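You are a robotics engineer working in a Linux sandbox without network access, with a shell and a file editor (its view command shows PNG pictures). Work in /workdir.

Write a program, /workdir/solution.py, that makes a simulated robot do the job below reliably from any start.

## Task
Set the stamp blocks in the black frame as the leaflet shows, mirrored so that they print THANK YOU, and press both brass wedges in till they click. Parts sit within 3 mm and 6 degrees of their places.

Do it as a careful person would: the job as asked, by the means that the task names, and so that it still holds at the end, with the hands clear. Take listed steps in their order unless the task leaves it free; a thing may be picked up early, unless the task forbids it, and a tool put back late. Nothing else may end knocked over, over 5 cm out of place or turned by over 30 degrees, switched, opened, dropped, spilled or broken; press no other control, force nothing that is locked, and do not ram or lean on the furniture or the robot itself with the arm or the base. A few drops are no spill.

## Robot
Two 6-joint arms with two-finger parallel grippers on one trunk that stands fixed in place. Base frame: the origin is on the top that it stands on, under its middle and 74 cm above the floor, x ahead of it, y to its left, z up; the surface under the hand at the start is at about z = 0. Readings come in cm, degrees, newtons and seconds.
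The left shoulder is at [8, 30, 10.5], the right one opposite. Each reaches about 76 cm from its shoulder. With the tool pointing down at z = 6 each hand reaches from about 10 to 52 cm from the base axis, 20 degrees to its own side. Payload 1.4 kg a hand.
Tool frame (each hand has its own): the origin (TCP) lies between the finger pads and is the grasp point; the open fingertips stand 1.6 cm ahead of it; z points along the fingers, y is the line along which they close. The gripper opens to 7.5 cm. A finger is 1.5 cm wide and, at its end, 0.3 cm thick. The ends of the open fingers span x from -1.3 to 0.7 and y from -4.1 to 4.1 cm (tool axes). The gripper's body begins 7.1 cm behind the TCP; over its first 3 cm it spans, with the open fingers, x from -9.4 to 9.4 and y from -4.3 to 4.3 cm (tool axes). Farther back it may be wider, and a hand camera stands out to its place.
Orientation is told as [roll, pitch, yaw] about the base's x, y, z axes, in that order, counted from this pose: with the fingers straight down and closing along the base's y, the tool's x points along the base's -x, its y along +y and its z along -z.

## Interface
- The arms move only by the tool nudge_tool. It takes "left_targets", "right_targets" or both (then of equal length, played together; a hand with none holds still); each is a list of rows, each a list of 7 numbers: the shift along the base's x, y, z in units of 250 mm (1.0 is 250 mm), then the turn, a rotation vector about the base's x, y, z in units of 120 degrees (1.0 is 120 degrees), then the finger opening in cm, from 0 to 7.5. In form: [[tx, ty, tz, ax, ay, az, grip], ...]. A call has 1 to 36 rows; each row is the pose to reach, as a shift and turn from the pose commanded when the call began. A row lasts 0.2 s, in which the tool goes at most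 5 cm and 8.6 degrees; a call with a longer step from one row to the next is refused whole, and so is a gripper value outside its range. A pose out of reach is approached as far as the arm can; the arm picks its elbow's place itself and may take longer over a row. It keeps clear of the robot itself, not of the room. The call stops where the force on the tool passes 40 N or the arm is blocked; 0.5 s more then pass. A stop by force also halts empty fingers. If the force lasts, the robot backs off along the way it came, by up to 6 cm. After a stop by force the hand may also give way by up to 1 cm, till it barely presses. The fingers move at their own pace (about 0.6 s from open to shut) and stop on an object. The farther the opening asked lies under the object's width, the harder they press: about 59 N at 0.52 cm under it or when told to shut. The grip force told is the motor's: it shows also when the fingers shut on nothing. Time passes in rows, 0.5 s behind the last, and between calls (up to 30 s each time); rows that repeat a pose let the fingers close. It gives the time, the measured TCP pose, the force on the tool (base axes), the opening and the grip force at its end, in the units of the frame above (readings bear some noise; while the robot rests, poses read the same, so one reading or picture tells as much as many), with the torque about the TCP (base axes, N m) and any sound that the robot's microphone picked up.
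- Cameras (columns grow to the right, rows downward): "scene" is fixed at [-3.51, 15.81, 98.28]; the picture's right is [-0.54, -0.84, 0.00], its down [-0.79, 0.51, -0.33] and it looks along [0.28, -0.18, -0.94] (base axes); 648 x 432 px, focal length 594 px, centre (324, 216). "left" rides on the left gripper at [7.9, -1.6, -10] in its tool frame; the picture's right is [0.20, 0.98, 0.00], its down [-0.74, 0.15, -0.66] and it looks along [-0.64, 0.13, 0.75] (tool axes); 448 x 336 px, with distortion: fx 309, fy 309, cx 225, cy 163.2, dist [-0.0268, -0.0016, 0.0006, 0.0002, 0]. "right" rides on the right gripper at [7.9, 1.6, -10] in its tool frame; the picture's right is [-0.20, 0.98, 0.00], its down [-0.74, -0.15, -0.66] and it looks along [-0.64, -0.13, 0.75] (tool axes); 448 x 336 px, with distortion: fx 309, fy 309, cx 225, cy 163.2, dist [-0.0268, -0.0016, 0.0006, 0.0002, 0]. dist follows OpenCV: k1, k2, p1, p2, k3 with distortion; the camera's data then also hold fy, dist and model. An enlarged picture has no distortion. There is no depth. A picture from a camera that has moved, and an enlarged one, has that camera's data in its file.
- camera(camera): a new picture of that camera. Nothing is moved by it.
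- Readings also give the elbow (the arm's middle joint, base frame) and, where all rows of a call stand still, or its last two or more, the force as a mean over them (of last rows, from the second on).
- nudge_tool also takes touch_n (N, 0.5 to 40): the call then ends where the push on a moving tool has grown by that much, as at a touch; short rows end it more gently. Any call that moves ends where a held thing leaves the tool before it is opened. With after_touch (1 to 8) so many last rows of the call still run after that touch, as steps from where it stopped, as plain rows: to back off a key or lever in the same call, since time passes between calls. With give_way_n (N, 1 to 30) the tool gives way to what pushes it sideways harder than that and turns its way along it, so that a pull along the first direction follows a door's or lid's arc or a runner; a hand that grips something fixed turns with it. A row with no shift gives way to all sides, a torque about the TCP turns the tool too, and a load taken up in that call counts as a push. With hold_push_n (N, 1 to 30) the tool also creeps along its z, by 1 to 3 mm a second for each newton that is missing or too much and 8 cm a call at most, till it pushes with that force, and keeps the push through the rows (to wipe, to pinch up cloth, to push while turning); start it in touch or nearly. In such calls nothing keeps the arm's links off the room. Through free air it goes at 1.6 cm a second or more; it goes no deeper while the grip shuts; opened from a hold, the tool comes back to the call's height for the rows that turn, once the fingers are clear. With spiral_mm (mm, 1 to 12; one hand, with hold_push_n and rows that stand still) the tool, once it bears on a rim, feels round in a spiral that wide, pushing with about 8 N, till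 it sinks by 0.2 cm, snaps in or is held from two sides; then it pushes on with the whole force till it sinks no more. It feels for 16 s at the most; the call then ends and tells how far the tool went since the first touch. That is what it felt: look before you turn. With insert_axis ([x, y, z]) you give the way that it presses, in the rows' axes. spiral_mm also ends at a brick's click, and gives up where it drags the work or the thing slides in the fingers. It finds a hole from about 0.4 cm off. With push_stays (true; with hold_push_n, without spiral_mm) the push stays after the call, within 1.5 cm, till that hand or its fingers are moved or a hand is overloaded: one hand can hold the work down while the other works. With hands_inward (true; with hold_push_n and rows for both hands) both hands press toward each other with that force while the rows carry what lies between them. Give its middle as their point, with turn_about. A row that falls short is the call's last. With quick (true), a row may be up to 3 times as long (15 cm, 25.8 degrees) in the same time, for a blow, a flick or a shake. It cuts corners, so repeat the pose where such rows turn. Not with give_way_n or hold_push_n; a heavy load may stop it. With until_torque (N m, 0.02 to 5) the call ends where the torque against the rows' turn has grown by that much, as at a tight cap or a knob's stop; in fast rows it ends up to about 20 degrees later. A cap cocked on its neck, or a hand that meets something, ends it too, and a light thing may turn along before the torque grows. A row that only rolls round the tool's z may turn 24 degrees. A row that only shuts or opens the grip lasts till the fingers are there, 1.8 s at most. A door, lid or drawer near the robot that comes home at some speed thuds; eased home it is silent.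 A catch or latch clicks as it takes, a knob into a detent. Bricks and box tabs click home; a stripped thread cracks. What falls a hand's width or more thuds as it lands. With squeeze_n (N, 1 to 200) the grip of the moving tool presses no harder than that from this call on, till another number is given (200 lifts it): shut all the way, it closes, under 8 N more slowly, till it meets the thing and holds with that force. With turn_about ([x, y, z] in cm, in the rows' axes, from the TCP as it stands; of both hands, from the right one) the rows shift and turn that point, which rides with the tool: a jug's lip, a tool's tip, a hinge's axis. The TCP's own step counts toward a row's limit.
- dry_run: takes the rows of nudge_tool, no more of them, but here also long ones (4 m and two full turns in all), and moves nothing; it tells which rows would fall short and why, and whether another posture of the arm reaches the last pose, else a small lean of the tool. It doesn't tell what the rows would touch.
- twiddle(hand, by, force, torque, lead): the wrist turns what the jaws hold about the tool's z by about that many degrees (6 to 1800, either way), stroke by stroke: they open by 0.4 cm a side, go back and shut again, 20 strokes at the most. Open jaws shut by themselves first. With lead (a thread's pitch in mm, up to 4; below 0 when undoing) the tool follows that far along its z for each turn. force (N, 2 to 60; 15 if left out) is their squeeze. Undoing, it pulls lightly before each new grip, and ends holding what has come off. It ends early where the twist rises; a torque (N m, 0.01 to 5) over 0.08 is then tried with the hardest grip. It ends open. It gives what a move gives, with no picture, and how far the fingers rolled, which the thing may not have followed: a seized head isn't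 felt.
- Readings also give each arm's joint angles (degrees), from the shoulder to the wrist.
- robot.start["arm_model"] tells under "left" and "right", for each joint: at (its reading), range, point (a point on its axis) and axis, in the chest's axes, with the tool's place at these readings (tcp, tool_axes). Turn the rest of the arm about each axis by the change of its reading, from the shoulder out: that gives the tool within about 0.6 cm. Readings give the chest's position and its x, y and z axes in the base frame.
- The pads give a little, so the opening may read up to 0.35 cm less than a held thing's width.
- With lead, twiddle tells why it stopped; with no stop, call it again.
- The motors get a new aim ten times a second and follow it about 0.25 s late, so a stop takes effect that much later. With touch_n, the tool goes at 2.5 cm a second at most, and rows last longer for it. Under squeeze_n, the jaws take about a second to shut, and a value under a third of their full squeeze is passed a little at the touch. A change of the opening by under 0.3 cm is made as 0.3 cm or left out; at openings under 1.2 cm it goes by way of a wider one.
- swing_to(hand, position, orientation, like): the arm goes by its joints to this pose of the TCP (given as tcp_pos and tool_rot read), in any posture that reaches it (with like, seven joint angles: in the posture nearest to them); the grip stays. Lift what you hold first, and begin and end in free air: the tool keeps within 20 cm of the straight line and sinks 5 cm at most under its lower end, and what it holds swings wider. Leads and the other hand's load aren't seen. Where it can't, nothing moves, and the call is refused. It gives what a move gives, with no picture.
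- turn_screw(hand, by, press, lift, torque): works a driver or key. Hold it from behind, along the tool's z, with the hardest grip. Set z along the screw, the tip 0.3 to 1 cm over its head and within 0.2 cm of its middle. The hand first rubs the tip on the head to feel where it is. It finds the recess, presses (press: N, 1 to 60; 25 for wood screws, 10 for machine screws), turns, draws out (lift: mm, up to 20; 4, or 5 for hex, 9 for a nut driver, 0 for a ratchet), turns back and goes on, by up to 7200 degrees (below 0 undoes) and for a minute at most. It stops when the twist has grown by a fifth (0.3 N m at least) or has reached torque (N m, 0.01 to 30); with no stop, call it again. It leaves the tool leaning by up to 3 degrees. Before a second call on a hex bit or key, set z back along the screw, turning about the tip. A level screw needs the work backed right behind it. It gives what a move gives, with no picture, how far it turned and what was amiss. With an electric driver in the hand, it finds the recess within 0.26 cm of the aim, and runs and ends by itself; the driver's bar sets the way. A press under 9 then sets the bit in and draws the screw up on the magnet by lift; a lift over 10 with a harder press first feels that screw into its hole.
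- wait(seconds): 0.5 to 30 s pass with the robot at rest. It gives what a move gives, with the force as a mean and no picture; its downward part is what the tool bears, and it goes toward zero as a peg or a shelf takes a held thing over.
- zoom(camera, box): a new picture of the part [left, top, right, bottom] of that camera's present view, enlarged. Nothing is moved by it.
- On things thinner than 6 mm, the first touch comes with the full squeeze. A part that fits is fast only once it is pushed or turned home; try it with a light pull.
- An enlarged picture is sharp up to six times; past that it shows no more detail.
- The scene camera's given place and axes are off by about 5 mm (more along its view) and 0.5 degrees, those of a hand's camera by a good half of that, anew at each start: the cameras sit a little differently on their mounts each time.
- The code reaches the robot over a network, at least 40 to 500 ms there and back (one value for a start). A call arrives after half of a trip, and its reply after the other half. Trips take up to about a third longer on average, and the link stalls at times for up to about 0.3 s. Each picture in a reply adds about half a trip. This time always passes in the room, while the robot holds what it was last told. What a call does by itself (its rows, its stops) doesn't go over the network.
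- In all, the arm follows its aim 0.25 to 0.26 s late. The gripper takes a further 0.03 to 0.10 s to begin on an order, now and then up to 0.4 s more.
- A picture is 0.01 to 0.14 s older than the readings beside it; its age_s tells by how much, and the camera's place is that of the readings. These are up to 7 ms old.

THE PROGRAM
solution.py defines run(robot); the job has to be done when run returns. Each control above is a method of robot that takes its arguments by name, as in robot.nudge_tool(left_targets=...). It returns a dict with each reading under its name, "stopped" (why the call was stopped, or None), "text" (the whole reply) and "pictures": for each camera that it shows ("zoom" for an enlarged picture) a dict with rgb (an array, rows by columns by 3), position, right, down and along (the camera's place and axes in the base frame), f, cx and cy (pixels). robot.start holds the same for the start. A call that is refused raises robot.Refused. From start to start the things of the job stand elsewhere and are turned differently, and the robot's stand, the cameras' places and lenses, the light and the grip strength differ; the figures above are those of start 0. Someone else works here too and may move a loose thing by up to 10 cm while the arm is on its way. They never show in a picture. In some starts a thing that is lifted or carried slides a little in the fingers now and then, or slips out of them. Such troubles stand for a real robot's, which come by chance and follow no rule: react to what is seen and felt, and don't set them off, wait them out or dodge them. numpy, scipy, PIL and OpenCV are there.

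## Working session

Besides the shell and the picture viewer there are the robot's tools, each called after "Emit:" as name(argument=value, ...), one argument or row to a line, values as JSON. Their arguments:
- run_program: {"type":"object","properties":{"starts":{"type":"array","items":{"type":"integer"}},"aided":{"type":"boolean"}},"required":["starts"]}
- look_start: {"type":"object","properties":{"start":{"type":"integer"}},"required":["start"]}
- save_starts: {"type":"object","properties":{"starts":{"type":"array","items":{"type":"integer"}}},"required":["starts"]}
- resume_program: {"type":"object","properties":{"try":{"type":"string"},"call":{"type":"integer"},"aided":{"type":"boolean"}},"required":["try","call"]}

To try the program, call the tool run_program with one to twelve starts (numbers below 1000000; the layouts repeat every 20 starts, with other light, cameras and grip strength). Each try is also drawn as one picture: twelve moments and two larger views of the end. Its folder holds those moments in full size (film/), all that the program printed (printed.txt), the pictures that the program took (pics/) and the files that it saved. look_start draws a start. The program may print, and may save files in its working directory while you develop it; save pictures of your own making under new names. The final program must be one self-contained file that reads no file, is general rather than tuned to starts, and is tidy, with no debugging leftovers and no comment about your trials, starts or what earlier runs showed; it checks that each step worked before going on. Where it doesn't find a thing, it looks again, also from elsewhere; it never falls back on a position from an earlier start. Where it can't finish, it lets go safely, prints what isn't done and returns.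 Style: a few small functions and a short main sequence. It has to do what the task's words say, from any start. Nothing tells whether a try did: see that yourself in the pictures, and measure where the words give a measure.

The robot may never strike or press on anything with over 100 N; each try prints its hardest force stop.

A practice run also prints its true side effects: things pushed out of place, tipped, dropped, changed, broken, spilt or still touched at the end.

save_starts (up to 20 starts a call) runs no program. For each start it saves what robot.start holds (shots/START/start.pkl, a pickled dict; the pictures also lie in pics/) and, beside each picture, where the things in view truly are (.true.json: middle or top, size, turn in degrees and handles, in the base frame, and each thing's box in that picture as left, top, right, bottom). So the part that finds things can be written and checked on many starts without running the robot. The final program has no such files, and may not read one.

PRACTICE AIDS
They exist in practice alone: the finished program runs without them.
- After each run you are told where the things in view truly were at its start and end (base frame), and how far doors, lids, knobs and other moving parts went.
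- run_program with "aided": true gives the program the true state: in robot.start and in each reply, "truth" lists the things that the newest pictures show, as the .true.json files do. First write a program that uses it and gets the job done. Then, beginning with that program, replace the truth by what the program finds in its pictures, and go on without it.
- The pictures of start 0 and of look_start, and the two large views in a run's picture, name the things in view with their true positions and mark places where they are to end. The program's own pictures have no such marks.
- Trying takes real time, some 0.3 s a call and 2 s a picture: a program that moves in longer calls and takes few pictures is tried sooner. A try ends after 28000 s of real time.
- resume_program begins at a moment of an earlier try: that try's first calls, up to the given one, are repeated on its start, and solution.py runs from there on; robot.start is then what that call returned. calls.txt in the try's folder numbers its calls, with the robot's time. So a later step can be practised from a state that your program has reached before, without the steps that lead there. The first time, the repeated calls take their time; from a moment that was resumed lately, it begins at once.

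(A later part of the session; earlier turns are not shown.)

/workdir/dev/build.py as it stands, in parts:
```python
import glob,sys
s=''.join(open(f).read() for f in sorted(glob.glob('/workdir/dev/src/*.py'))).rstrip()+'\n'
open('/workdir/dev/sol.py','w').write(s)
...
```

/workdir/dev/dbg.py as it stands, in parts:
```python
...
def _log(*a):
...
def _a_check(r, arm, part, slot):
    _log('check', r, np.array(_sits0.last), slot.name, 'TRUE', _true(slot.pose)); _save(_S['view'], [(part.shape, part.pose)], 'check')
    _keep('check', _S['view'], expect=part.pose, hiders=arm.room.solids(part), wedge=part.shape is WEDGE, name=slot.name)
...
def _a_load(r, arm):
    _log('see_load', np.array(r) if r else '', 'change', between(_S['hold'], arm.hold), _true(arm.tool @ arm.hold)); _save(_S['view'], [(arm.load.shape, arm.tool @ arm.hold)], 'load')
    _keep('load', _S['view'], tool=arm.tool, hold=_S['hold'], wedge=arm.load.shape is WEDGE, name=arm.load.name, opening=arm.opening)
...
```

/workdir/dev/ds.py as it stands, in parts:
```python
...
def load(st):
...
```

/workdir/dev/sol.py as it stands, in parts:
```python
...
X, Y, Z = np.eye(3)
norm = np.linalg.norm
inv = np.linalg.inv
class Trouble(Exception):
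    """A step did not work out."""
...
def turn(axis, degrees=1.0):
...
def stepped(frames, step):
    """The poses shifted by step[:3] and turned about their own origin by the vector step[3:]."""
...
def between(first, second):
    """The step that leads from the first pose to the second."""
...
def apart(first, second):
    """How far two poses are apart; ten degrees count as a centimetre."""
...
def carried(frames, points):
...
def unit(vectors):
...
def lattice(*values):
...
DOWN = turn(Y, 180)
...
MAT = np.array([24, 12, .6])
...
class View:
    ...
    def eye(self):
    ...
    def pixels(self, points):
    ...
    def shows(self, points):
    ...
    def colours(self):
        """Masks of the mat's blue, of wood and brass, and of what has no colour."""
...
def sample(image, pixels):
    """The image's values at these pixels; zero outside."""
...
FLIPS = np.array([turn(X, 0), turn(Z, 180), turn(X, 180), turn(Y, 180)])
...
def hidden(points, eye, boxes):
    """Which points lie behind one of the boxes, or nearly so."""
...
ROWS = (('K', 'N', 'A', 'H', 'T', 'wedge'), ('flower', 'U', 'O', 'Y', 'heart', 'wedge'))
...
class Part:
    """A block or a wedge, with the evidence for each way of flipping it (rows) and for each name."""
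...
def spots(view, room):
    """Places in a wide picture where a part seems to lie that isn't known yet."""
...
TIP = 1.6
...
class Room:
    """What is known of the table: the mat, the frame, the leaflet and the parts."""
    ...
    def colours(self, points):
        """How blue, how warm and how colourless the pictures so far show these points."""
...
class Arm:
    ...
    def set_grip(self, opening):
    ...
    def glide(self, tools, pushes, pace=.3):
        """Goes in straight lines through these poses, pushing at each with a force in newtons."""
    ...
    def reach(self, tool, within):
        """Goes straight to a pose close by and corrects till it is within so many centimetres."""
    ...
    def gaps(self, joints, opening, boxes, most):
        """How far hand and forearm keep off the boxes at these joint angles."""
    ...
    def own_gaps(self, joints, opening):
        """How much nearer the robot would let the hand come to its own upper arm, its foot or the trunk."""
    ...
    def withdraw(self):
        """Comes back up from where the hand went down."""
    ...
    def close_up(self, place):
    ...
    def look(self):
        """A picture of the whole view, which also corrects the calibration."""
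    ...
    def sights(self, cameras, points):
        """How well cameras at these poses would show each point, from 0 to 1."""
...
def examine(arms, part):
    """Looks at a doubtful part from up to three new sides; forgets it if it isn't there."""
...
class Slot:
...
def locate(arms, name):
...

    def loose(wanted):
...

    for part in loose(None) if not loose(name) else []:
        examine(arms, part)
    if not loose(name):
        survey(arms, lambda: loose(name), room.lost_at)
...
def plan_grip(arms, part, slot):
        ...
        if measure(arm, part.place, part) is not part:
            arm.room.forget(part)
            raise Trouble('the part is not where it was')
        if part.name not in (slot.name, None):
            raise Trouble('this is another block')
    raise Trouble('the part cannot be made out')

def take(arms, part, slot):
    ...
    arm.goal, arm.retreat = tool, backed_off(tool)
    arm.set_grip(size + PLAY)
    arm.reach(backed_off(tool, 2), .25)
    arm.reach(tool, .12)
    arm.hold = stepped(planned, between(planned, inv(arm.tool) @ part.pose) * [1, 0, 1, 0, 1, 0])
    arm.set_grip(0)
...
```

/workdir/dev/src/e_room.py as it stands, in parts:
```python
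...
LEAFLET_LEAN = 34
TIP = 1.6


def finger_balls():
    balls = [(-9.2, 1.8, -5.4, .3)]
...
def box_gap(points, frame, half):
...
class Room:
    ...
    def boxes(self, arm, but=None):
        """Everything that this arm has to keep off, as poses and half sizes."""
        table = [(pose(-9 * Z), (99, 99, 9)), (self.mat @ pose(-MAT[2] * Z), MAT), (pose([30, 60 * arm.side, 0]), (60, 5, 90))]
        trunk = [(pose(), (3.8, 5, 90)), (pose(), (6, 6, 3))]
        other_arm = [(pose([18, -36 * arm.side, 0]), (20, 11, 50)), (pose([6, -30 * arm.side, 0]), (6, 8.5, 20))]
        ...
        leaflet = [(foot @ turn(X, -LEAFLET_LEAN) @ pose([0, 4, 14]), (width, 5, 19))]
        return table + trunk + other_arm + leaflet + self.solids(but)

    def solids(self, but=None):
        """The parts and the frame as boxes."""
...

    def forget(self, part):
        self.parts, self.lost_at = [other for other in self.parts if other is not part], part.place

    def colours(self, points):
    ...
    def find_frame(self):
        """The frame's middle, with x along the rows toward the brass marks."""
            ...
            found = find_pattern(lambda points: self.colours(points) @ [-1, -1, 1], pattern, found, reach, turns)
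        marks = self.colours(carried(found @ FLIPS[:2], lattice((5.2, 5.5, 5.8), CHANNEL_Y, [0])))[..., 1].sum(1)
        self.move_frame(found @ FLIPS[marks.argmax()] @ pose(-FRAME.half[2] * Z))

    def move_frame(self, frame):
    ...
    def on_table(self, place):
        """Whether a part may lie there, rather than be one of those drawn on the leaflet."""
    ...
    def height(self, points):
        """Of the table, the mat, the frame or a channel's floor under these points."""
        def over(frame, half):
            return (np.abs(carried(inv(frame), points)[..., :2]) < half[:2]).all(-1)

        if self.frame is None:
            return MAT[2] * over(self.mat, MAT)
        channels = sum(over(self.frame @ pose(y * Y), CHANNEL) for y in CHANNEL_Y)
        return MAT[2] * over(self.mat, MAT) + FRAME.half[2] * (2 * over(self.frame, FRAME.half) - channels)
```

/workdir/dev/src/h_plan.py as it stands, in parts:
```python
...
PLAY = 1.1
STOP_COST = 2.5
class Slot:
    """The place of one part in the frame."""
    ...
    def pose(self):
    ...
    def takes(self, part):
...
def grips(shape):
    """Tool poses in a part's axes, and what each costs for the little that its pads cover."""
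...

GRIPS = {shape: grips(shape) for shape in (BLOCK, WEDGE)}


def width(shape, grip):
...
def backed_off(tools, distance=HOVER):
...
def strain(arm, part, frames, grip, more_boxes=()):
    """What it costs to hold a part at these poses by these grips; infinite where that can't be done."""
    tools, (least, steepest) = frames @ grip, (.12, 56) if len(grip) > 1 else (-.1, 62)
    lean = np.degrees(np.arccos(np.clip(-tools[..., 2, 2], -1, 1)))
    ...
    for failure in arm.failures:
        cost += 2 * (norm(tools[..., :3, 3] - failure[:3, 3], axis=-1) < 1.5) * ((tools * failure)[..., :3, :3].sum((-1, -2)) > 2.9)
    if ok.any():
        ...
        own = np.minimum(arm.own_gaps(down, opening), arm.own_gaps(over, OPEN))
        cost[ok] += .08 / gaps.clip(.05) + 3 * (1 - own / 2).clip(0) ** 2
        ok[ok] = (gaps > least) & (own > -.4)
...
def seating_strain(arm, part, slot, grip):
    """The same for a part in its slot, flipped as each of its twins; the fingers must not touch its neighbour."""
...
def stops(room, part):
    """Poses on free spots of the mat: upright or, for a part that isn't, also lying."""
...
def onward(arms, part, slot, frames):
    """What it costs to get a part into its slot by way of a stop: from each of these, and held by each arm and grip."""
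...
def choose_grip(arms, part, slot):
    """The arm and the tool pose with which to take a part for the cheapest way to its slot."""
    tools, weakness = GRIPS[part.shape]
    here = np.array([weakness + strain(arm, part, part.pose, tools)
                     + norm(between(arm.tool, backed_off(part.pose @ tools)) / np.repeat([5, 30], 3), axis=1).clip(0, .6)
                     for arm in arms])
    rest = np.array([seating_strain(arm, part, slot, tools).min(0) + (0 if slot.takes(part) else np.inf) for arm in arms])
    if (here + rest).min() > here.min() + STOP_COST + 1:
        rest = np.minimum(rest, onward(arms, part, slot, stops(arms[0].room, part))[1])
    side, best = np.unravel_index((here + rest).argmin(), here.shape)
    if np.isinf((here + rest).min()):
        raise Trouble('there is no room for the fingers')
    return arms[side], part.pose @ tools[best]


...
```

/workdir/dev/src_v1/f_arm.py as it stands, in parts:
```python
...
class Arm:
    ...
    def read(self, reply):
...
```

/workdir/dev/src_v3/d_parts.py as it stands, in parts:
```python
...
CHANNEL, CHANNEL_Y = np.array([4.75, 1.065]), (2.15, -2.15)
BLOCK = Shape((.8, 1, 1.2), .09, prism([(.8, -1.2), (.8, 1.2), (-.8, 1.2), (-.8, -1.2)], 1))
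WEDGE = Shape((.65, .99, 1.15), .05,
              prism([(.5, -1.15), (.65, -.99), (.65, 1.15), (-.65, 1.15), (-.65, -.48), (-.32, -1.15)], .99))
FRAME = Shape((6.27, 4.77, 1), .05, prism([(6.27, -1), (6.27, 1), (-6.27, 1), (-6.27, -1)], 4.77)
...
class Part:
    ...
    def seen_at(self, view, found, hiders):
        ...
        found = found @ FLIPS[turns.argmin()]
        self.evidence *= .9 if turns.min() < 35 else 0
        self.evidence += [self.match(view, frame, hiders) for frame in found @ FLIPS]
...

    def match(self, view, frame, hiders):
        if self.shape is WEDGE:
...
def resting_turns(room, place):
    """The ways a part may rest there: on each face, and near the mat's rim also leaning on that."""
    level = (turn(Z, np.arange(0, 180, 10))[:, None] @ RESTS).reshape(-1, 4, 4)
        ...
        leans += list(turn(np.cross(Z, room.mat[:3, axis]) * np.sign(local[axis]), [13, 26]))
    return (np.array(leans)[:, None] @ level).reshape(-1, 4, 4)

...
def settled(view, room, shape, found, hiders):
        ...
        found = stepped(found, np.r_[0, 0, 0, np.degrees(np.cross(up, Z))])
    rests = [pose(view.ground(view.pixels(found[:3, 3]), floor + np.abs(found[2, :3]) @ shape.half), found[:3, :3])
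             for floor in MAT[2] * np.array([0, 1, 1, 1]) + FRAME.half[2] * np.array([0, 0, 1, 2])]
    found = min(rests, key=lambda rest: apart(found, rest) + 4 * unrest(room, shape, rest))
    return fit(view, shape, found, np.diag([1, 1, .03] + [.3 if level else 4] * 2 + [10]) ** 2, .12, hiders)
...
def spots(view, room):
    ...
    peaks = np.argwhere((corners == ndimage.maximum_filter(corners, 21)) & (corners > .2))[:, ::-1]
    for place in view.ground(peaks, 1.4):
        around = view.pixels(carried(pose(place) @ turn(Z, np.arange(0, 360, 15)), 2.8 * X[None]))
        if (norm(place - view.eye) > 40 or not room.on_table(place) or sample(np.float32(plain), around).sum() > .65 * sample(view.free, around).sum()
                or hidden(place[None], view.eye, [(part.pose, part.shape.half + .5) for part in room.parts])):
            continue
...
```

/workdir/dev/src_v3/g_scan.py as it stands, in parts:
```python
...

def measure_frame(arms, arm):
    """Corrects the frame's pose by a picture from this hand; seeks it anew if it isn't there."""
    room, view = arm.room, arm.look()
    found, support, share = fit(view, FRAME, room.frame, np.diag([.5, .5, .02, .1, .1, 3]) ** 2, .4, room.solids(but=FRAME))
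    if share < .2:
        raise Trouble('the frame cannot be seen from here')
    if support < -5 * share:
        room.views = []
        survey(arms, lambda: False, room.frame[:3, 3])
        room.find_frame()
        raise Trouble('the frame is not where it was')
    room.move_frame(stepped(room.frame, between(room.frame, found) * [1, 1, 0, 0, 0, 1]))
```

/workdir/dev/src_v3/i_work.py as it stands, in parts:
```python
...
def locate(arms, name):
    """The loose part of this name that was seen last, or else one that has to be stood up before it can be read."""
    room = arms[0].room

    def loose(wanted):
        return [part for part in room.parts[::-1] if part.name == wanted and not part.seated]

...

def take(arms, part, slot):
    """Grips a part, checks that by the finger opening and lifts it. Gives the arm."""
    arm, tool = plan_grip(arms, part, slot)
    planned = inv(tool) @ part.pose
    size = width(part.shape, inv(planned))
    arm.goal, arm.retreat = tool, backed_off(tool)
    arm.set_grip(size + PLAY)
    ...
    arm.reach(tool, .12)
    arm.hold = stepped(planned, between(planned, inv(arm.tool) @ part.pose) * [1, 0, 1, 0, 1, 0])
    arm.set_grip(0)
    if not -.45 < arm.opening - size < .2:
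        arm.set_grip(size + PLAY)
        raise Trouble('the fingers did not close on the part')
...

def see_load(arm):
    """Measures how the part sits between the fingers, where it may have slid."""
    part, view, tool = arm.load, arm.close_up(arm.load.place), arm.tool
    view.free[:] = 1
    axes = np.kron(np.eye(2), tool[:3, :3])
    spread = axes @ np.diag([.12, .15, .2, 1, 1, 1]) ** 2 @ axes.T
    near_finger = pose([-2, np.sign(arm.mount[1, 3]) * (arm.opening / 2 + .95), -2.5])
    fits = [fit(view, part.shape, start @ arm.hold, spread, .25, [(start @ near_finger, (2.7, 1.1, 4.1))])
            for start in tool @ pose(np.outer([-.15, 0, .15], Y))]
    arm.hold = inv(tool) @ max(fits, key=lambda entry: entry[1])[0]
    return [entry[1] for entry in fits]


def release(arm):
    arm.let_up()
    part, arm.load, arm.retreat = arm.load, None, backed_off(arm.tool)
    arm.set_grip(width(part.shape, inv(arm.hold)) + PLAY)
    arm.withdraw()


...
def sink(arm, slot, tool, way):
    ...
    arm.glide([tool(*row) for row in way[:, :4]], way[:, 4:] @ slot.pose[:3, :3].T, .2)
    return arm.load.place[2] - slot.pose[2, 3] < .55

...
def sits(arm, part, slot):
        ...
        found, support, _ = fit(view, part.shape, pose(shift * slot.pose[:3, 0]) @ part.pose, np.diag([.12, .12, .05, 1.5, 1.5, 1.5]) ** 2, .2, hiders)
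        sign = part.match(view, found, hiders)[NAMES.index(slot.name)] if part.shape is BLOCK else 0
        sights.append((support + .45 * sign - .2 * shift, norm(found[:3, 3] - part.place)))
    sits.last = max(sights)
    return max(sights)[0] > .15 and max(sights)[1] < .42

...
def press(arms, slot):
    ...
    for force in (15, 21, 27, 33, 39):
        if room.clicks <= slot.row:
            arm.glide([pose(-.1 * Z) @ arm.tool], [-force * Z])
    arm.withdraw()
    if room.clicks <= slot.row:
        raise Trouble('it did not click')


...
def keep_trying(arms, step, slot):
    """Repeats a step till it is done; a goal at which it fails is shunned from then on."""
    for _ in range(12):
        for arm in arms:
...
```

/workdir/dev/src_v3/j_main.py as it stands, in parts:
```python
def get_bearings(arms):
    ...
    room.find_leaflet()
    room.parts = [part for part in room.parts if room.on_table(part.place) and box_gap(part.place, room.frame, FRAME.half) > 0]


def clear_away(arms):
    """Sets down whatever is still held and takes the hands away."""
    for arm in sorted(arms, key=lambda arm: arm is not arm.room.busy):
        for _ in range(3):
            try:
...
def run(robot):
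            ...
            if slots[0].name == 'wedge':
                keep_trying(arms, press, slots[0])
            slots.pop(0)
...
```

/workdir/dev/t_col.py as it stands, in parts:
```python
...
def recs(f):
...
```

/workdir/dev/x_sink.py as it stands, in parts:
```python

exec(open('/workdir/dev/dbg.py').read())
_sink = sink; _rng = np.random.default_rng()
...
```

```bash
cd /workdir
cat > dev/ed.py <<'EOF'
def sub(f,a,b):
    f='/workdir/dev/'+f if '/' in f or f.endswith('dbg.py') else '/workdir/dev/src/'+f
    s=open(f).read(); assert s.count(a)==1,(f,s.count(a),a); open(f,'w').write(s.replace(a,b))
EOF
cd dev; python3 - <<'EOF'
from ed import sub
# H
sub('d_parts.py',"self.evidence *= .9 if turns.min() < 35 else 0","self.evidence *= turns.min() < 35")
# E
sub('d_parts.py','''    """The ways a part may rest there: on each face, and near the mat's rim also leaning on that."""''','''    """The ways a part may rest there: on each face, and near the mat's rim or the frame also leaning on these."""''')
sub('d_parts.py','''    return (np.array(leans)[:, None] @ level)''','''    if room.at_frame(place):
        leans += [turn(axis, angle) for axis in room.frame[:3, :2].T for angle in (-40, -20, 20, 40)]
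    return (np.array(leans)[:, None] @ level)''')
sub('d_parts.py','''    rests = [pose(view.ground(view.pixels(found[:3, 3]), floor + np.abs(found[2, :3]) @ shape.half), found[:3, :3])
             for floor in MAT[2] * np.array([0, 1, 1, 1]) + FRAME.half[2] * np.array([0, 0, 1, 2])]
''','''    floors = np.r_[0, MAT[2] + (np.arange(0, 3.7, .2) if room.at_frame(found[:3, 3]) else 0)]
    rests = [pose(view.ground(view.pixels(found[:3, 3]), floor + np.abs(found[2, :3]) @ shape.half), found[:3, :3]) for floor in floors]
''')
sub('d_parts.py','''    for place in view.ground(peaks, 1.4):
        around = view.pixels(carried(pose(place) @ turn(Z, np.arange(0, 360, 15)), 2.8 * X[None]))
        if (norm(place - view.eye) > 40 or not room.on_table(place) or sample(np.float32(plain), around).sum() > .65 * sample(view.free, around).sum()
''','''    for low, high in zip(view.ground(peaks, 1.4), view.ground(peaks, 3)):
        place = high if room.height(high[None])[0] > MAT[2] else low
        around = view.pixels(carried(pose(place) @ turn(Z, np.arange(0, 360, 15)), 2.8 * X[None]))
        printed = sample(np.float32(plain), around).sum() > .65 * sample(view.free, around).sum() and not room.at_frame(place)
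        if (norm(place - view.eye) > 40 or printed or not room.on_table(place)
''')
sub('e_room.py','''        """Of the table, the mat, the frame or a channel's floor under these points."""
        def over(frame, half):
            return (np.abs(carried(inv(frame), points)[..., :2]) < half[:2]).all(-1)

        if self.frame is None:
            return MAT[2] * over(self.mat, MAT)
        channels = sum(over(self.frame @ pose(y * Y), CHANNEL) for y in CHANNEL_Y)
        return MAT[2] * over(self.mat, MAT) + FRAME.half[2] * (2 * over(self.frame, FRAME.half) - channels)
''','''        """Of the table, the mat, the frame or the seated parts under these points."""
        boxes = self.ground() + [(part.pose, part.shape.half) for part in self.parts if part.seated]
        return np.max([(np.abs(carried(inv(frame), points)[..., :2]) < half[:2]).all(-1) * (frame[2, 3] + half[2])
                       for frame, half in boxes], 0)

    def at_frame(self, place):
        return self.frame is not None and box_gap(place, self.frame, FRAME.half) < 1.6
''')
sub('e_room.py','''        table = [(pose(-9 * Z), (99, 99, 9)), (self.mat @ pose(-MAT[2] * Z), MAT), (pose([30, 60 * arm.side, 0]), (60, 5, 90))]
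''','''        sides = [(pose([30, 60 * arm.side, 0]), (60, 5, 90))]
''')
sub('e_room.py','''        return table + trunk + other_arm + leaflet + self.solids(but)
''','''        parts = [(part.pose, part.shape.half) for part in self.parts if part is not but]
        return self.ground() + sides + trunk + other_arm + leaflet + parts

    def ground(self):
        """The table, the mat, and the frame's floor and walls as boxes."""
        walls = [] if self.frame is None else [(self.frame @ pose(place), half) for place, half in WALLS]
        return [(pose(-9 * Z), (99, 99, 9)), (self.mat @ pose(-MAT[2] * Z), MAT)] + walls
''')
sub('e_room.py','''TIP = 1.6
''','''TIP = 1.6
WALLS = ([(-.5 * Z, (6.27, 4.77, .5)), (0 * Z, (6.27, 1.085, 1))]
         + [(3.99 * way * Y, (6.27, .78, 1)) for way in (1, -1)] + [(5.51 * way * X, (.76, 4.77, 1)) for way in (1, -1)])
''')
# skewed grips
sub('h_plan.py','''GRIPS = {shape: grips(shape) for shape in (BLOCK, WEDGE)}
''','''GRIPS = {shape: grips(shape) for shape in (BLOCK, WEDGE)}
SKEWS = pose(Z) @ turn(unit(lattice((-1, 0, 1), [0], (-1, 0, 1))), 16) @ pose(-Z)
''')
sub('h_plan.py',"cost += 2 * (norm(","cost += 4 * (norm(")
sub('h_plan.py','''    """The arm and the tool pose with which to take a part for the cheapest way to its slot."""
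    tools, weakness = GRIPS[part.shape]
    here = np.array([weakness + strain(arm, part, part.pose, tools)
                     + norm(between(arm.tool, backed_off(part.pose @ tools)) / np.repeat([5, 30], 3), axis=1).clip(0, .6)
                     for arm in arms])
    rest = np.array([seating_strain(arm, part, slot, tools).min(0) + (0 if slot.takes(part) else np.inf) for arm in arms])
    if (here + rest).min() > here.min() + STOP_COST + 1:
        rest = np.minimum(rest, onward(arms, part, slot, stops(arms[0].room, part))[1])
    side, best = np.unravel_index((here + rest).argmin(), here.shape)
    if np.isinf((here + rest).min()):
        raise Trouble('there is no room for the fingers')
    return arms[side], part.pose @ tools[best]
''','''    """The arm and the tool pose with which to take a part for the cheapest way to its slot; askew where it is tight."""
    square, weakness = GRIPS[part.shape]
    for tools, penalty in ((square[None], 0), (square @ SKEWS[:, None], 2.5 * (SKEWS[:, 1, 1:2, None] < .99))):
        here = penalty + np.stack([weakness + strain(arm, part, part.pose, tools)
                                   + 4 * apart(arm.tool, backed_off(part.pose @ tools)).clip(0, 3) / 20 for arm in arms], 1)
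        if here.min() < 4:
            break
    rest = np.array([seating_strain(arm, part, slot, square).min(0) + (0 if slot.takes(part) else np.inf) for arm in arms])
    if (here + rest).min() > here.min() + STOP_COST + 1:
        rest = np.minimum(rest, onward(arms, part, slot, stops(arms[0].room, part))[1])
    if np.isinf((here + rest).min()):
        arms[0].room.forget(part, 5)
        raise Trouble('there is no room for the fingers')
    skew, side, best = np.unravel_index((here + rest).argmin(), here.shape)
    return arms[side], part.pose @ tools[skew, best]
''')
sub('h_plan.py',"4 * apart(arm.tool, backed_off(part.pose @ tools)).clip(0, 3) / 20","apart(arm.tool, backed_off(part.pose @ tools)).clip(0, 3) / 5")
sub('h_plan.py',"(.12, 56) if len(grip) > 1 else","(.12, 56) if grip.size > 16 else")
sub('e_room.py','''    def forget(self, part):
        self.parts, self.lost_at = [other for other in self.parts if other is not part], part.place
''','''    def forget(self, part, within=0):
        """Leaves a part, and loose ones within so many centimetres of it, to be found anew."""
        self.parts = [other for other in self.parts if other.seated or norm(other.place - part.place) > within]
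        self.lost_at = part.place
''')
sub('i_work.py','''    planned = inv(tool) @ part.pose
    size = width(part.shape, inv(planned))
''','''    size = width(part.shape, inv(part.pose) @ tool)
''')
sub('i_work.py','''    arm.hold = stepped(planned, between(planned, inv(arm.tool) @ part.pose) * [1, 0, 1, 0, 1, 0])
    arm.set_grip(0)
    if not -.45 < arm.opening - size < .2:
''','''    arm.hold = squared(inv(arm.tool) @ part.pose)
    arm.set_grip(0)
    if not width(part.shape, inv(arm.hold)) - .45 < arm.opening < size + .2:
''')
sub('i_work.py','''def take(arms, part, slot):''','''def squared(hold):
    """How a part sits once the fingers have shut on it: in the middle, with two faces flat on the pads."""
    normal = hold[:3, np.abs(hold[1, :3]).argmax()]
    return stepped(hold, np.r_[0, -hold[1, 3], 0, np.degrees(np.cross(normal * np.sign(normal[1]), Y))])


def take(arms, part, slot):''')
s=open('src/i_work.py').read(); a=s.index('def see_load'); b=s.index('def release')
open('src/i_work.py','w').write(s[:a]+'''def see_load(arm):
    """Measures how the part sits between the fingers, where it may have slid. Tells whether that came out clearly."""
    part, view, tool = arm.load, arm.close_up(arm.load.place), arm.tool
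    view.free[:] = 1
    axes = np.kron(np.eye(2), tool[:3, :3])
    spread = axes @ np.diag([.2, .15, .2, 1, 2, 1]) ** 2 @ axes.T
    near_finger, fits = pose([-2, np.sign(arm.mount[1, 3]) * (arm.opening / 2 + .95), -2.5]), []
    for aside, slide, pitch in lattice((-.15, 0, .15), (-.6, -.3, 0, .3), (-9, 0, 9)):
        hiders = [(tool @ pose(aside * Y) @ near_finger, (2.7, 1.1, 4.1))]
        start = tool @ stepped(arm.hold, np.array([.74 * slide, aside, .66 * slide, 0, pitch, 0]))
        found, support, _ = fit(view, part.shape, start, spread, .2, hiders)
        fits.append((support + .3 * part.shows_sign(view, found, hiders) - .4 * abs(slide) - .04 * abs(pitch), support, found))
    _, support, found = max(fits, key=lambda entry: entry[0])
    if support > .25:
        arm.hold = inv(tool) @ found
    return support > .25


'''+s[b:])
sub('d_parts.py','''    def match(self, view, frame, hiders):''','''    def shows_sign(self, view, frame, hiders):
        """How well a picture shows the part's own sign at this pose."""
        return self.match(view, frame, hiders)[self.evidence[0].argmax()] if self.shape is BLOCK and self.sure else 0

    def match(self, view, frame, hiders):''')
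sub('i_work.py','''    see_load(arm)
    if np.isinf(seating_strain(arm, part, slot, inv(arm.hold)[None]).min()):''','''    if not see_load(arm) or np.isinf(seating_strain(arm, part, slot, inv(arm.hold)[None]).min()):''')
sub('i_work.py',"slot.pose[2, 3] < .55","slot.pose[2, 3] < .45")
sub('i_work.py','''        sign = part.match(view, found, hiders)[NAMES.index(slot.name)] if part.shape is BLOCK else 0
        sights.append((support + .45 * sign - .2 * shift, norm(found[:3, 3] - part.place)))
    sits.last = max(sights)
''','''        sights.append((support + .45 * part.shows_sign(view, found, hiders) - .2 * shift, norm(found[:3, 3] - part.place)))
''')
sub('i_work.py','''    part, arm.load, arm.retreat = arm.load, None, backed_off(arm.tool)
    arm.set_grip(width(part.shape, inv(arm.hold)) + PLAY)
''','''    arm.load, arm.retreat = None, backed_off(arm.tool)
    arm.set_grip(arm.opening + .2 + PLAY)
''')
EOF
grep -h "taken" ../runs/017_*/dbg.txt | awk '{print $6}' | sort | uniq -c | head -40; grep -h TRIAL ../runs/017_*/dbg.txt | awk '$4==1{print $11,$12}' | sort | uniq -c | sort -k3 -n | tail -30 | tr '\n' ';'
```

```text
      1 1.19
      2 1.49
     10 1.5
     14 1.51
      6 1.52
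      2 1.83
      7 1.84
     15 1.85
     12 1.86
      3 1.87
     20 1.88
     42 1.89
     37 1.9
     13 1.91
      2 1.92
      3 1.93
      1 1.94
      3 2.18
      1 2.19
      1 2.2
      2 2.21
      1 1 -0.10;      1 1 -0.09;      3 1 -0.08;      2 1 -0.07;      3 1 -0.06;      2 1 -0.04;      2 1 -0.02;      5 1 -0.01;      2 1 -0.00;      3 1 0.00;      5 1 0.01;      6 1 0.02;      2 1 0.03;      4 1 0.05;      1 1 0.06;      4 1 0.07;      6 1 0.08;      2 1 0.09;      4 1 0.10;      3 1 0.11;      5 1 0.12;      4 1 0.13;      3 1 0.14;      4 1 0.15;      1 1 0.17;      1 1 0.21;      1 1 0.23;      1 1 0.27;      1 0 0.83;      1 0 0.89;
```

```bash
cd /workdir/dev; python3 - <<'EOF'
from ed import sub
sub('h_plan.py',"cost[ok] += .08 / gaps.clip(.05) + 3 * (1 - own / 2).clip(0) ** 2","cost[ok] += .08 / gaps.clip(.05) + 5 * np.exp(-own / .7)")
sub('h_plan.py',"2.5 * (SKEWS[:, 1, 1:2, None] < .99)","2 * (SKEWS[:, 1, 1:2, None] < .99)")
sub('i_work.py','''    room = arms[0].room
    wedge = min(room.parts, key=lambda part: norm(part.place - slot.pose[:3, 3]))
    tips = pose([.1, 0, WEDGE.half[2]]) @ turn(Z, np.arange(0, 360, 90)) @ DOWN @ pose([-.07, 0, -TIP])
''','''    room, clicks = arms[0].room, arms[0].room.clicks
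    wedge = min(room.parts, key=lambda part: norm(part.place - slot.pose[:3, 3]))
    off_the_blocks = pose(lattice([.5, .25, .65, .25], [0], WEDGE.half[2:]))
    tips = off_the_blocks @ turn(Z, np.arange(0, 360, 90)) @ DOWN @ pose([-.07, 0, -TIP])
''')
sub('i_work.py','''        if room.clicks <= slot.row:
            arm.glide([pose(-.1 * Z) @ arm.tool], [-force * Z])
    arm.withdraw()
    if room.clicks <= slot.row:
        raise Trouble('it did not click')
''','''        if room.clicks <= clicks:
            arm.glide([pose(-.1 * Z) @ arm.tool], [-force * Z])
    arm.withdraw()
    arm.failures += [arm.goal] * (room.clicks <= clicks)


def lock(arms, slot):
    """Presses a row's wedge home, and the one before again if a click is still owing."""
    for row in range(slot.row, -1, -1):
        if slot.room.clicks <= slot.row:
            press(arms, Slot(slot.room, row, -1 % len(ROWS[row])))
    if slot.room.clicks <= slot.row:
        raise Trouble('it did not click')
''')
sub('i_work.py',"Slot(slot.room, row, -1 % len(ROWS[row]))","Slot(slot.room, row, ROWS[row].index('wedge'))")
sub('j_main.py',"keep_trying(arms, press, slots[0])","keep_trying(arms, lock, slots[0])")
sub('j_main.py',"for _ in range(12):","for _ in range(16):")
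sub('j_main.py',"for _ in range(3):","for _ in range(6):")
sub('dbg.py',"_log('check', r, np.array(_sits0.last), slot.name,","_log('check', r, slot.name,")
sub('dbg.py',"np.array(r) if r else ''","r")
EOF
cd ..; python3 dev/build.py; cd dev; cat > t_fr2.py <<'EOF'
from t_col import *
from multiprocessing import Pool
cv2.setNumThreads(1)
def job(f):
    rng=np.random.default_rng(0); out=[]
    for k,r in enumerate(r for r in recs(f) if r['kind']=='frame'):
        v=mkv(r); sp=np.diag([.5,.5,.02,.1,.1,3])**2
        F,s,sh=fit(v,FRAME,r['frame'],sp,.4,r['hiders']); row=[s,sh,norm(between(r['frame'],F)[:2])]
        for d in (.5,1,2,5):
            a=rng.uniform(0,7); G=stepped(r['frame'],np.r_[d*np.cos(a),d*np.sin(a),0,0,0,rng.normal()*3]); M=G@inv(r['frame'])
            F2,s,sh=fit(v,FRAME,G,sp,.4,r['hiders']); row+=[s,sh,norm(between(F,F2)[:2])]
        out.append(row)
    return out
if __name__=='__main__':
    O=np.array(sum(Pool(2).map(job,sorted(glob.glob('/workdir/runs/017_*/views.pkl'))),[])).reshape(-1,5,3); np.save('fr2.npy',O)
    print(len(O),'good: sup/share',np.percentile(O[:,0,0]/O[:,0,1],[0,1,2,5,10,50]),'share',np.percentile(O[:,0,1],[0,1,5,50]),'moved',np.percentile(O[:,0,2],[50,95,99,100]))
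    for k in range(1,5):
        bad=O[:,k,2]>.2; print(k,bad.mean(),np.percentile((O[:,k,0]/O[:,k,1].clip(.01))[bad],[5,25,50,75,90,95,99,100]))
EOF
export OMP_NUM_THREADS=1 OPENBLAS_NUM_THREADS=1; time python3 t_fr2.py
```

```text
328 good: sup/share [-0.37  0.12  0.81  1.83  2.35  5.17] share [0.26 0.33 0.36 0.51] moved [0.02 0.1  0.18 0.28]
1 0.3079268292682927 [-12.42  -9.56  -3.44   0.91   2.97   4.72   6.84   8.48]
2 0.9542682926829268 [-13.59 -10.89  -7.93  -3.68   0.21   2.04   6.77   9.18]
3 1.0 [-13.72 -10.43  -8.29  -6.16  -3.19  -0.87   4.74   7.51]
4 1.0 [-16.52 -13.57 -10.54  -7.76  -5.4   -3.4   -1.05   1.89]Traceback (most recent call last):
  File "<stdin>", line 33, in <module>
  File "/workdir/dev/ed.py", line 3, in sub
    s=open(f).read(); assert s.count(a)==1,(f,s.count(a),a); open(f,'w').write(s.replace(a,b))
                             ^^^^^^^^^^^^^
AssertionError: ('/workdir/dev/src/j_main.py', 0, 'for _ in range(12):')

real	0m33.124s
user	0m58.816s
sys	0m0.189s
```

```bash
cd /workdir/dev; python3 - <<'EOF'
from ed import sub
sub('i_work.py',"for _ in range(12):","for _ in range(16):")
sub('i_work.py',"""    for arm in sorted(arms, key=lambda arm: arm is not arm.room.busy):
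        for _ in range(3):""","""    for arm in sorted(arms, key=lambda arm: arm is not arm.room.busy):
        for _ in range(6):""") if 'def clear_away' in open('src/i_work.py').read() else sub('j_main.py',"for _ in range(3):","for _ in range(6):")
sub('dbg.py',"_log('check', r, np.array(_sits0.last), slot.name,","_log('check', r, slot.name,")
sub('dbg.py',"np.array(r) if r else ''","r")
EOF
cat > t_fr3.py <<'EOF'
from t_col import *
from multiprocessing import Pool
cv2.setNumThreads(1)
sp=np.diag([.5,.5,.02,.1,.1,3])**2
def multi(v,G,h):
    fits=[fit(v,FRAME,G@pose(s),sp,.4,h) for s in lattice((-.6,0,.6),(-.6,0,.6),[0])]
    return max(fits,key=lambda e:e[1]-norm(between(G,e[0])[:2]))
def job(f):
    rng=np.random.default_rng(0); out=[]
    for k,r in enumerate(r for r in recs(f) if r['kind']=='frame'):
        v=mkv(r); F,s,sh=fit(v,FRAME,r['frame'],sp,.4,r['hiders']); row=[]
        for d in (0,.5,1,2,5):
            a=rng.uniform(0,7); G=stepped(r['frame'],np.r_[d*np.cos(a),d*np.sin(a),0,0,0,rng.normal()*2*(d>0)])
            F2,s,sh=multi(v,G,r['hiders']); row+=[s,sh,norm(between(F,F2)[:2])]
        out.append(row)
    return out
if __name__=='__main__':
    O=np.array(sum(Pool(2).map(job,sorted(glob.glob('/workdir/runs/017_*/views.pkl'))),[])).reshape(-1,5,3); np.save('fr3.npy',O)
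    print(len(O),'good: sup/share',np.percentile(O[:,0,0]/O[:,0,1],[0,1,2,5,10,50]),'diff',np.sort(O[:,0,2])[-8:])
    for k in range(1,5):
        bad=O[:,k,2]>.2; print(k,bad.mean(),np.percentile((O[:,k,0]/O[:,k,1].clip(.01))[bad],[5,25,50,75,90,95,99,100]))
EOF
export OMP_NUM_THREADS=1 OPENBLAS_NUM_THREADS=1; time python3 t_fr3.py
```

```text
328 good: sup/share [-0.26  0.19  0.97  1.83  2.51  5.27] diff [0.04 0.06 0.06 0.06 0.15 0.16 0.25 0.28]
1 0.036585365853658534 [-0.31  0.43  4.39  6.42  8.2   8.37  8.44  8.46]
2 0.10670731707317073 [0.16 3.3  4.43 5.39 7.44 8.41 8.54 8.6 ]
3 0.9969512195121951 [-8.4  -4.86 -1.92  0.74  4.19  5.56  7.58  8.61]
4 1.0 [-13.48 -10.82  -8.09  -5.6   -3.13   0.3    8.86  12.59]
real	4m35.398s
user	8m11.590s
sys	0m0.158s
```

```bash
cd /workdir/dev; cat > t_fr4.py <<'EOF'
from t_col import *
cv2.setNumThreads(1)
sp=np.diag([.5,.5,.02,.1,.1,3])**2; out=[]; rng=np.random.default_rng(0)
for f in sorted(glob.glob('/workdir/runs/017_*/views.pkl')):
    for r in (r for r in recs(f) if r['kind']=='frame'):
        v=mkv(r); row=[]
        for d in (0,1.5,2,3,5,10):
            a=rng.uniform(0,7); G=stepped(r['frame'],np.r_[d*np.cos(a),d*np.sin(a),0,0,0,0])
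            top=carried(G,lattice(*[np.linspace(-.92,.92,13)]*2,[1])*FRAME.half); top=top[v.shows(top)]
            b=sample(v.on_mat,v.pixels(top)).mean() if len(top) else 1
            ring=carried(G,lattice(*[np.linspace(-1.2,1.2,13)]*2,[-1])*FRAME.half); ring=ring[v.shows(ring)&~hidden(ring,v.eye,r['hiders']+[(G,FRAME.half+.4)])]
            row+=[b,1-sample(np.float32(~v.colours()[2]),v.pixels(ring)).mean() if len(ring)>3 else 0]
        out.append(row)
O=np.array(out).reshape(-1,6,2)
print(np.percentile(O[:,0],[50,90,97,99,100],axis=0).T)
for k in range(1,6): print(k,(O[:,k,0]>.03).mean(),((O[:,k,0]>.03)|(O[:,k,1]>.4)).mean())
EOF
export OMP_NUM_THREADS=1 OPENBLAS_NUM_THREADS=1; time python3 t_fr4.py; cd ..; grep -il "someone\|moved by" runs/017_*/* 2>/dev/null | head; ls runs/017_start7 | head -5; ls runs/017_start7 | grep -v '^d0'
```

```text
[[0.   0.   0.   0.   0.  ]
 [0.   0.   0.   0.02 0.07]]
1 0.9146341463414634 0.926829268292683
2 0.926829268292683 0.9329268292682927
3 0.9603658536585366 0.9695121951219512
4 0.9695121951219512 0.9695121951219512
5 0.9725609756097561 0.9847560975609756
calls.txt
d0006_m.jpg
d0007_m.jpg
d0008_m.jpg
d0009_m.jpg
calls.txt
dbg.txt
film
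film.png
pics
printed.txt
solution.py
views.pkl
real	0m3.435s
user	0m3.331s
sys	0m0.088s
```

```bash
cd /workdir/dev; python3 - <<'EOF'
from ed import sub
s=open('src/g_scan.py').read(); a=s.index('def measure_frame')
open('src/g_scan.py','w').write(s[:a]+'''def measure_frame(arms, arm):
    """Corrects the frame's pose by a picture from this hand; seeks it anew if it isn't there."""
    room, view = arm.room, arm.look()
    fits = [fit(view, FRAME, room.frame @ pose(shift), np.diag([.5, .5, .02, .1, .1, 3]) ** 2, .4, room.solids(but=FRAME))
            for shift in lattice(*[(-.6, 0, .6)] * 2, [0])]
    found, support, share = max(fits, key=lambda entry: entry[1] - 2 * apart(room.frame, entry[0]))
    if share < .15:
        raise Trouble('the frame cannot be seen from here')
    top = carried(found, lattice(*[np.linspace(-.92, .92, 13)] * 2, [1]) * FRAME.half)
    if support < -2 * share or sample(view.on_mat, view.pixels(top[view.shows(top)])).mean() > .03:
        room.views = []
        survey(arms, lambda: False, room.frame[:3, 3])
        room.find_frame()
        raise Trouble('the frame is not where it was')
    room.move_frame(stepped(room.frame, between(room.frame, found) * [1, 1, 0, 0, 0, 1]))


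''')
sub('e_room.py','''        marks = self.colours(carried(found @ FLIPS[:2], lattice((5.2, 5.5, 5.8), CHANNEL_Y, [0])))[..., 1].sum(1)
        self.move_frame(found @ FLIPS[marks.argmax()] @ pose(-FRAME.half[2] * Z))
''','''        ways = found @ FLIPS[:2] @ pose(-FRAME.half[2] * Z)
        marks = self.colours(carried(ways, lattice((5.2, 5.5, 5.8), CHANNEL_Y, [1])))[..., 1].sum(1)
        self.move_frame(ways[marks.argmax() if self.frame is None else apart(ways, self.frame).argmin()])
        self.parts = [part for part in self.parts if part.seated or box_gap(part.place, self.frame, FRAME.half) > 0]
''')
sub('j_main.py',"room.parts = [part for part in room.parts if room.on_table(part.place) and box_gap(part.place, room.frame, FRAME.half) > 0]","room.parts = [part for part in room.parts if room.on_table(part.place)]")
EOF
cd ..; python3 dev/build.py; cd dev; cat t_find.py t_find2.py; grep -n "keep_trying" -A3 src/i_work.py | head; tail -5 src/i_work.py
```

```text
from t_col import *
from multiprocessing import Pool
F=pickle.load(open('finds.pkl','rb'))
def one(r):
    v=mkv(r); room=Room(r['mat']); room.frame=r['frame']; k=None
    if r['known']: k=Part(WEDGE if r['known'][0] else BLOCK,r['known'][1])
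    m,sh,shape,f=find_part(v,room,r['place'],r['hiders'],k)
    ok=m>=.55 and sh>=(.3 if k else .65)
    if r['t'] is None: return (r['st'],r['call'],ok,m,np.nan,np.nan,sh,k is not None),f,shape is WEDGE
    e=norm(f[:3,3]+(0 if shape is WEDGE else .1*f[:3,2])-r['c3']); e=min(e,norm(f[:3,3]-(0 if shape is WEDGE else .1*f[:3,2])-r['c3']))
    t=np.degrees(np.arccos(abs(f[2,2]).clip(0,1))); tt=min(r['t']['tilt'],180-r['t']['tilt'])
    return (r['st'],r['call'],ok,m,e+9*((shape is WEDGE)!=('wedge' in r['t']['name'])),abs(t-tt),sh,k is not None),f,shape is WEDGE
if __name__=='__main__':
    with Pool(2) as p: out=p.map(one,F)
    pickle.dump(out,open('finds_out.pkl','wb')); E=np.array([o[0] for o in out],float); has=~np.isnan(E[:,4]); ok=E[:,2]>0
    print('none there',(~has).sum(),'accepted',(ok&~has).sum(),E[ok&~has][:,[0,1,3]].tolist())
    print('there',has.sum(),'rejected',(has&~ok).sum(),'known rejected',E[has&~ok&(E[:,7]>0)][:,[0,1,3,4,6]].round(2).tolist())
    bad=has&ok&((E[:,4]>.35)|(E[:,5]>8)); print('bad',bad.sum()); print(E[bad][:,[0,1,3,4,5,6,7]]); print('err',np.percentile(E[has&ok,4],[50,90,99]))
from t_col import *
F=pickle.load(open('finds.pkl','rb')); out=pickle.load(open('finds_out.pkl','rb'))
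def draw(v,shape,T,col,im):
    p,h,w=shape.edges(T,v.eye)
    for a,b in zip(v.pixels((p-h*.5)[w>0]),v.pixels((p+h*.5)[w>0])): cv2.line(im,tuple(int(x) for x in a*16),tuple(int(x) for x in b*16),col,1,cv2.LINE_AA,4)
ims=[]
for r,(e,f,w) in zip(F,out):
    if e[2] and (np.isnan(e[4]) or e[4]>.35 or e[5]>8):
        v=mkv(r); im=v.rgb.copy(); draw(v,WEDGE if w else BLOCK,f,(255,0,0),im)
        cv2.putText(im,'%d %d m%.2f e%.2f'%(e[0],e[1],e[3],e[4]),(60,26),0,.8,(255,255,255),2); ims.append(im[:,50:400])
show(ims,7,scale=.57)
207:def keep_trying(arms, step, slot):
208-    """Repeats a step till it is done; a goal at which it fails is shunned from then on."""
209-    for _ in range(16):
210-        for arm in arms:
            for arm in arms:
                arm.failures += [] if arm.goal is None else [arm.goal]
    raise Trouble(f'the {slot.name} could not be set')
```

```bash
cd /workdir/dev; export OMP_NUM_THREADS=1 OPENBLAS_NUM_THREADS=1; time python3 t_find.py; cat > t_spot.py <<'EOF'
from t_col import *
from multiprocessing import Pool
cv2.setNumThreads(1)
# wide views taken over the frame (held part = known): what does spots() report now?
def job(f):
    out=[]
    R=list(recs(f)); mat=[r for r in R if r['kind']=='find'][0]['mat']
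    for r in R:
        if r['kind']!='frame': continue
        room=Room(mat); room.frame=r['frame']
        for P,h in r['hiders']:
            p=Part(WEDGE if h[0]<.7 else BLOCK,P); p.seated=abs(P[2,3]-2.8)<.1 and room.at_frame(P[:3,3]); room.parts.append(p)
        for s in spots(mkv(r),room): out.append((f[-17:-10],r['call'],carried(inv(room.frame),s[None])[0].round(1),room.at_frame(s)))
    return out
if __name__=='__main__':
    O=sum(Pool(2).map(job,sorted(glob.glob('/workdir/runs/017_*/views.pkl'))),[])
    print(len(O),sum(o[3] for o in O)); [print(o) for o in O if o[3]][:0]
EOF
time python3 t_spot.py | head -50
```

```text
none there 144 accepted 11 [[0.0, 66.0, 0.6307384331157657], [1.0, 311.0, 1.0048418144061086], [10.0, 60.0, 0.5694950617677424], [10.0, 403.0, 1.010284828016757], [11.0, 36.0, 0.6839726874669172], [11.0, 59.0, 1.0314453498514635], [12.0, 41.0, 0.5725903310547493], [5.0, 19.0, 0.6785579801425193], [5.0, 229.0, 1.0179015372462796], [6.0, 52.0, 0.8283326030795037], [8.0, 70.0, 0.6237306995062633]]
there 498 rejected 22 known rejected []
bad 6
[[  1.    65.     1.54   0.37   5.58   0.85   0.  ]
 [  1.   310.     1.32   0.16  12.57   0.67   0.  ]
 [  1.   319.     1.94   0.43   0.77   1.     1.  ]
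 [  4.   389.     0.9    0.25  12.77   0.76   0.  ]
 [  9.    31.     1.11   0.83  12.12   0.67   0.  ]
 [  9.    60.     1.58   0.69   0.97   0.77   0.  ]]
err [0.06 0.12 0.3 ]
317 217
('_start0', 152, array([0.1, 2. , 1.4]), np.True_)
('_start0', 181, array([ 4.9, -2.3,  1.4]), np.True_)
('_start0', 206, array([3.8, 2.1, 1.4]), np.True_)
('_start0', 206, array([3.1, 2. , 1.4]), np.True_)
('_start0', 216, array([4.4, 2. , 1.4]), np.True_)
('_start0', 216, array([4.3, 1.9, 1.4]), np.True_)
('_start0', 261, array([2.1, 2.3, 1.4]), np.True_)
('_start0', 261, array([3.8, 2. , 1.4]), np.True_)
('_start0', 272, array([4.3, 1.9, 1.4]), np.True_)
('_start0', 272, array([3.3, 2. , 1.4]), np.True_)
('_start0', 280, array([3.2, 2. , 1.4]), np.True_)
('_start0', 280, array([3.2, 1.9, 1.4]), np.True_)
('_start0', 288, array([4. , 2.4, 1.4]), np.True_)
('_start0', 288, array([2.9, 2. , 1.4]), np.True_)
('_start0', 393, array([-0.1, -2.3,  1.4]), np.True_)
('_start0', 401, array([ 0.3, -2.3,  1.4]), np.True_)
('_start0', 581, array([ 2.8, -2.1,  1.4]), np.True_)
('_start0', 581, array([ 3. , -2.1,  1.4]), np.True_)
('_start0', 589, array([ 2.9, -2.1,  1.4]), np.True_)
('_start0', 637, array([ 1.7, -1.6,  1.4]), np.True_)
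('_start0', 637, array([ 1.8, -1.9,  1.4]), np.True_)
('_start0', 647, array([ 2.2, -1.8,  1.4]), np.True_)
('_start0', 647, array([ 1.9, -1.6,  1.4]), np.True_)
('_start0', 657, array([ 4.3, -2.4,  1.4]), np.True_)
('_start0', 657, array([ 4.3, -2.4,  1.4]), np.True_)
('_start0', 667, array([ 1.9, -1.8,  1.4]), np.True_)
('_start0', 667, array([ 1.5, -1.8,  1.4]), np.True_)
('_start1', 241, array([ 4.8, -2. ,  1.4]), np.True_)
('_start1', 249, array([ 5. , -2.3,  1.4]), np.True_)
('_start1', 249, array([ 5. , -2.2,  1.4]), np.True_)
('_start1', 335, array([3.6, 2. , 1.4]), np.True_)
('_start1', 335, array([4.1, 1.9, 1.4]), np.True_)
('_start1', 345, array([4.2, 2. , 1.4]), np.True_)
('_start1', 345, array([4.2, 2. , 1.4]), np.True_)
('_start1', 354, array([4.3, 1.9, 1.4]), np.True_)
('_start1', 354, array([4.3, 1.9, 1.4]), np.True_)
('_start1', 362, array([4.2, 2. , 1.4]), np.True_)
('_start1', 362, array([4.1, 1.9, 1.4]), np.True_)
('_start1', 528, array([4.3, 2.3, 1.4]), np.True_)
('_start1', 536, array([4.4, 2.2, 1.4]), np.True_)
('_start1', 578, array([ 3.1, -2.1,  1.4]), np.True_)
('_start1', 578, array([ 2.8, -2. ,  1.4]), np.True_)
('_start1', 589, array([ 3.2, -2.3,  1.4]), np.True_)
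('_start1', 589, array([ 1.5, -1.7,  1.4]), np.True_)
('_start1', 599, array([ 3.5, -2.2,  1.4]), np.True_)
('_start1', 599, array([ 3.2, -2.2,  1.4]), np.True_)
('_start1', 609, array([ 2.9, -2.1,  1.4]), np.True_)
('_start1', 609, array([ 1.7, -1.7,  1.4]), np.True_)
('start10', 118, array([-1.8,  2. ,  1.4]), np.True_)
real	1m32.484s
user	3m1.346s
sys	0m0.473s
Exception ignored on flushing sys.stdout:
BrokenPipeError: [Errno 32] Broken pipe

real	0m57.415s
user	1m38.068s
sys	0m2.063s
```

```bash
cd /workdir/dev; python3 - <<'EOF'
from ed import sub
sub('d_parts.py','''        place = high if room.height(high[None])[0] > MAT[2] else low
''','''        fallen = room.lost_at is not None and room.at_frame(high)
        place = high if fallen and room.height(high[None])[0] > MAT[2] else low
''')
sub('d_parts.py',"sample(view.free, around).sum() and not room.at_frame(place)","sample(view.free, around).sum() and not fallen")
sub('i_work.py','''    for part in loose(None) if not loose(name) else []:
        examine(arms, part)
''','''    for part in [part for part in room.parts if not part.seated]:
        if room.at_frame(part.place) or part.name is None and not loose(name):
            examine(arms, part)
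''')
sub('i_work.py','''        arm.set_grip(size + PLAY)
        raise Trouble('the fingers did not close on the part')
    arm.load = part
''','''        arm.room.forget(part)
        arm.set_grip(size + PLAY)
        raise Trouble('the fingers did not close on the part')
    arm.load, arm.room.lost_at = part, None
''')
EOF
cat > x_drop.py <<'EOF'

exec(open('/workdir/dev/dbg.py').read())
import os
_st = int(os.getcwd().split('start')[-1]); _rng = np.random.default_rng(_st); _sink = sink; _drops = []
def sink(arm, slot, tool, way):
    if 100 <= _st < 200 and len(_drops) < 7 and _drops.count(id(slot)) < 1:
        _drops.append(id(slot)); T = tool(*_rng.uniform([-.3, -2, 2.8, -10], [3, 2, 4.5, 10]))
        arm.reach(T, .5); _log('DROP'); part = arm.load; arm.load = None; arm.set_grip(4.5); arm.room.forget(part); raise Trouble('dropped')
    return _sink(arm, slot, tool, way)
EOF
cd ..; python3 dev/build.py dev/x_drop.py; cd dev;  export OMP_NUM_THREADS=1 OPENBLAS_NUM_THREADS=1; python3 -m pyflakes sol.py 2>/dev/null; cat > t_p5.py <<'EOF'
from t_plan import *
if __name__=='__main__':
    for st,o in zip((2,6,10,11),Pool(2).map(one,(2,6,10,11))): print(st,' | '.join(x[0]+' %.0fs'%x[2] for x in o[0]))
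EOF
time python3 t_p5.py
```

```text
2 K l0>0 0s | N l15>15 l0>0 1s | A l-0>0 0s | H l-20>-20 l-36>54 l0>0 12s | T l-0>0 0s | wedge l-35>54 l0>0 6s | flower r15>15 0s | U l-0>0 0s | Y r30>30 0s | wedge l27>0 r-36>54 8s
6 K r15>15 0s | N l0>0 l0>0 1s | A l0>0 0s | H l-0>0 l0>0 1s | T l-0>0 1s | wedge l-15>-15 r-36>54 10s | U l0>0 0s | O r30>30 0s | Y r30>30 0s | heart r-36>54 l0>0 6s | wedge l0>0 r-36>54 10s
10 K l15>15 0s | N r-0>0 l0>0 1s | A r15>15 l0>0 1s | H l0>0 0s | T l0>0 r30>30 1s | wedge l-26>30 r-36>54 r30>30 12s | flower r-36>54 l0>0 6s | U r30>30 0s | O r0>0 l0>0 1s | heart l0>0 0s | wedge l-0>0 r-36>54 9s
11 K r0>0 0s | N r0>0 r30>30 1s | A r30>30 0s | H r30>30 0s | T l0>0 l-36>54 r30>30 11s | wedge l-26>0 r-36>54 8s | flower r-0>0 0s | U r30>30 0s | O r-18>-18 r-40>50 r30>30 12s | Y r-36>-36 r30>30 1s | heart r-15>-15 1s | wedge r-0>0 r-36>54 7s
real	1m14.677s
user	2m13.146s
sys	0m5.041s
```

```bash
cd /workdir; cp -r dev/src dev/src_v4
```

```text
(no output)
```

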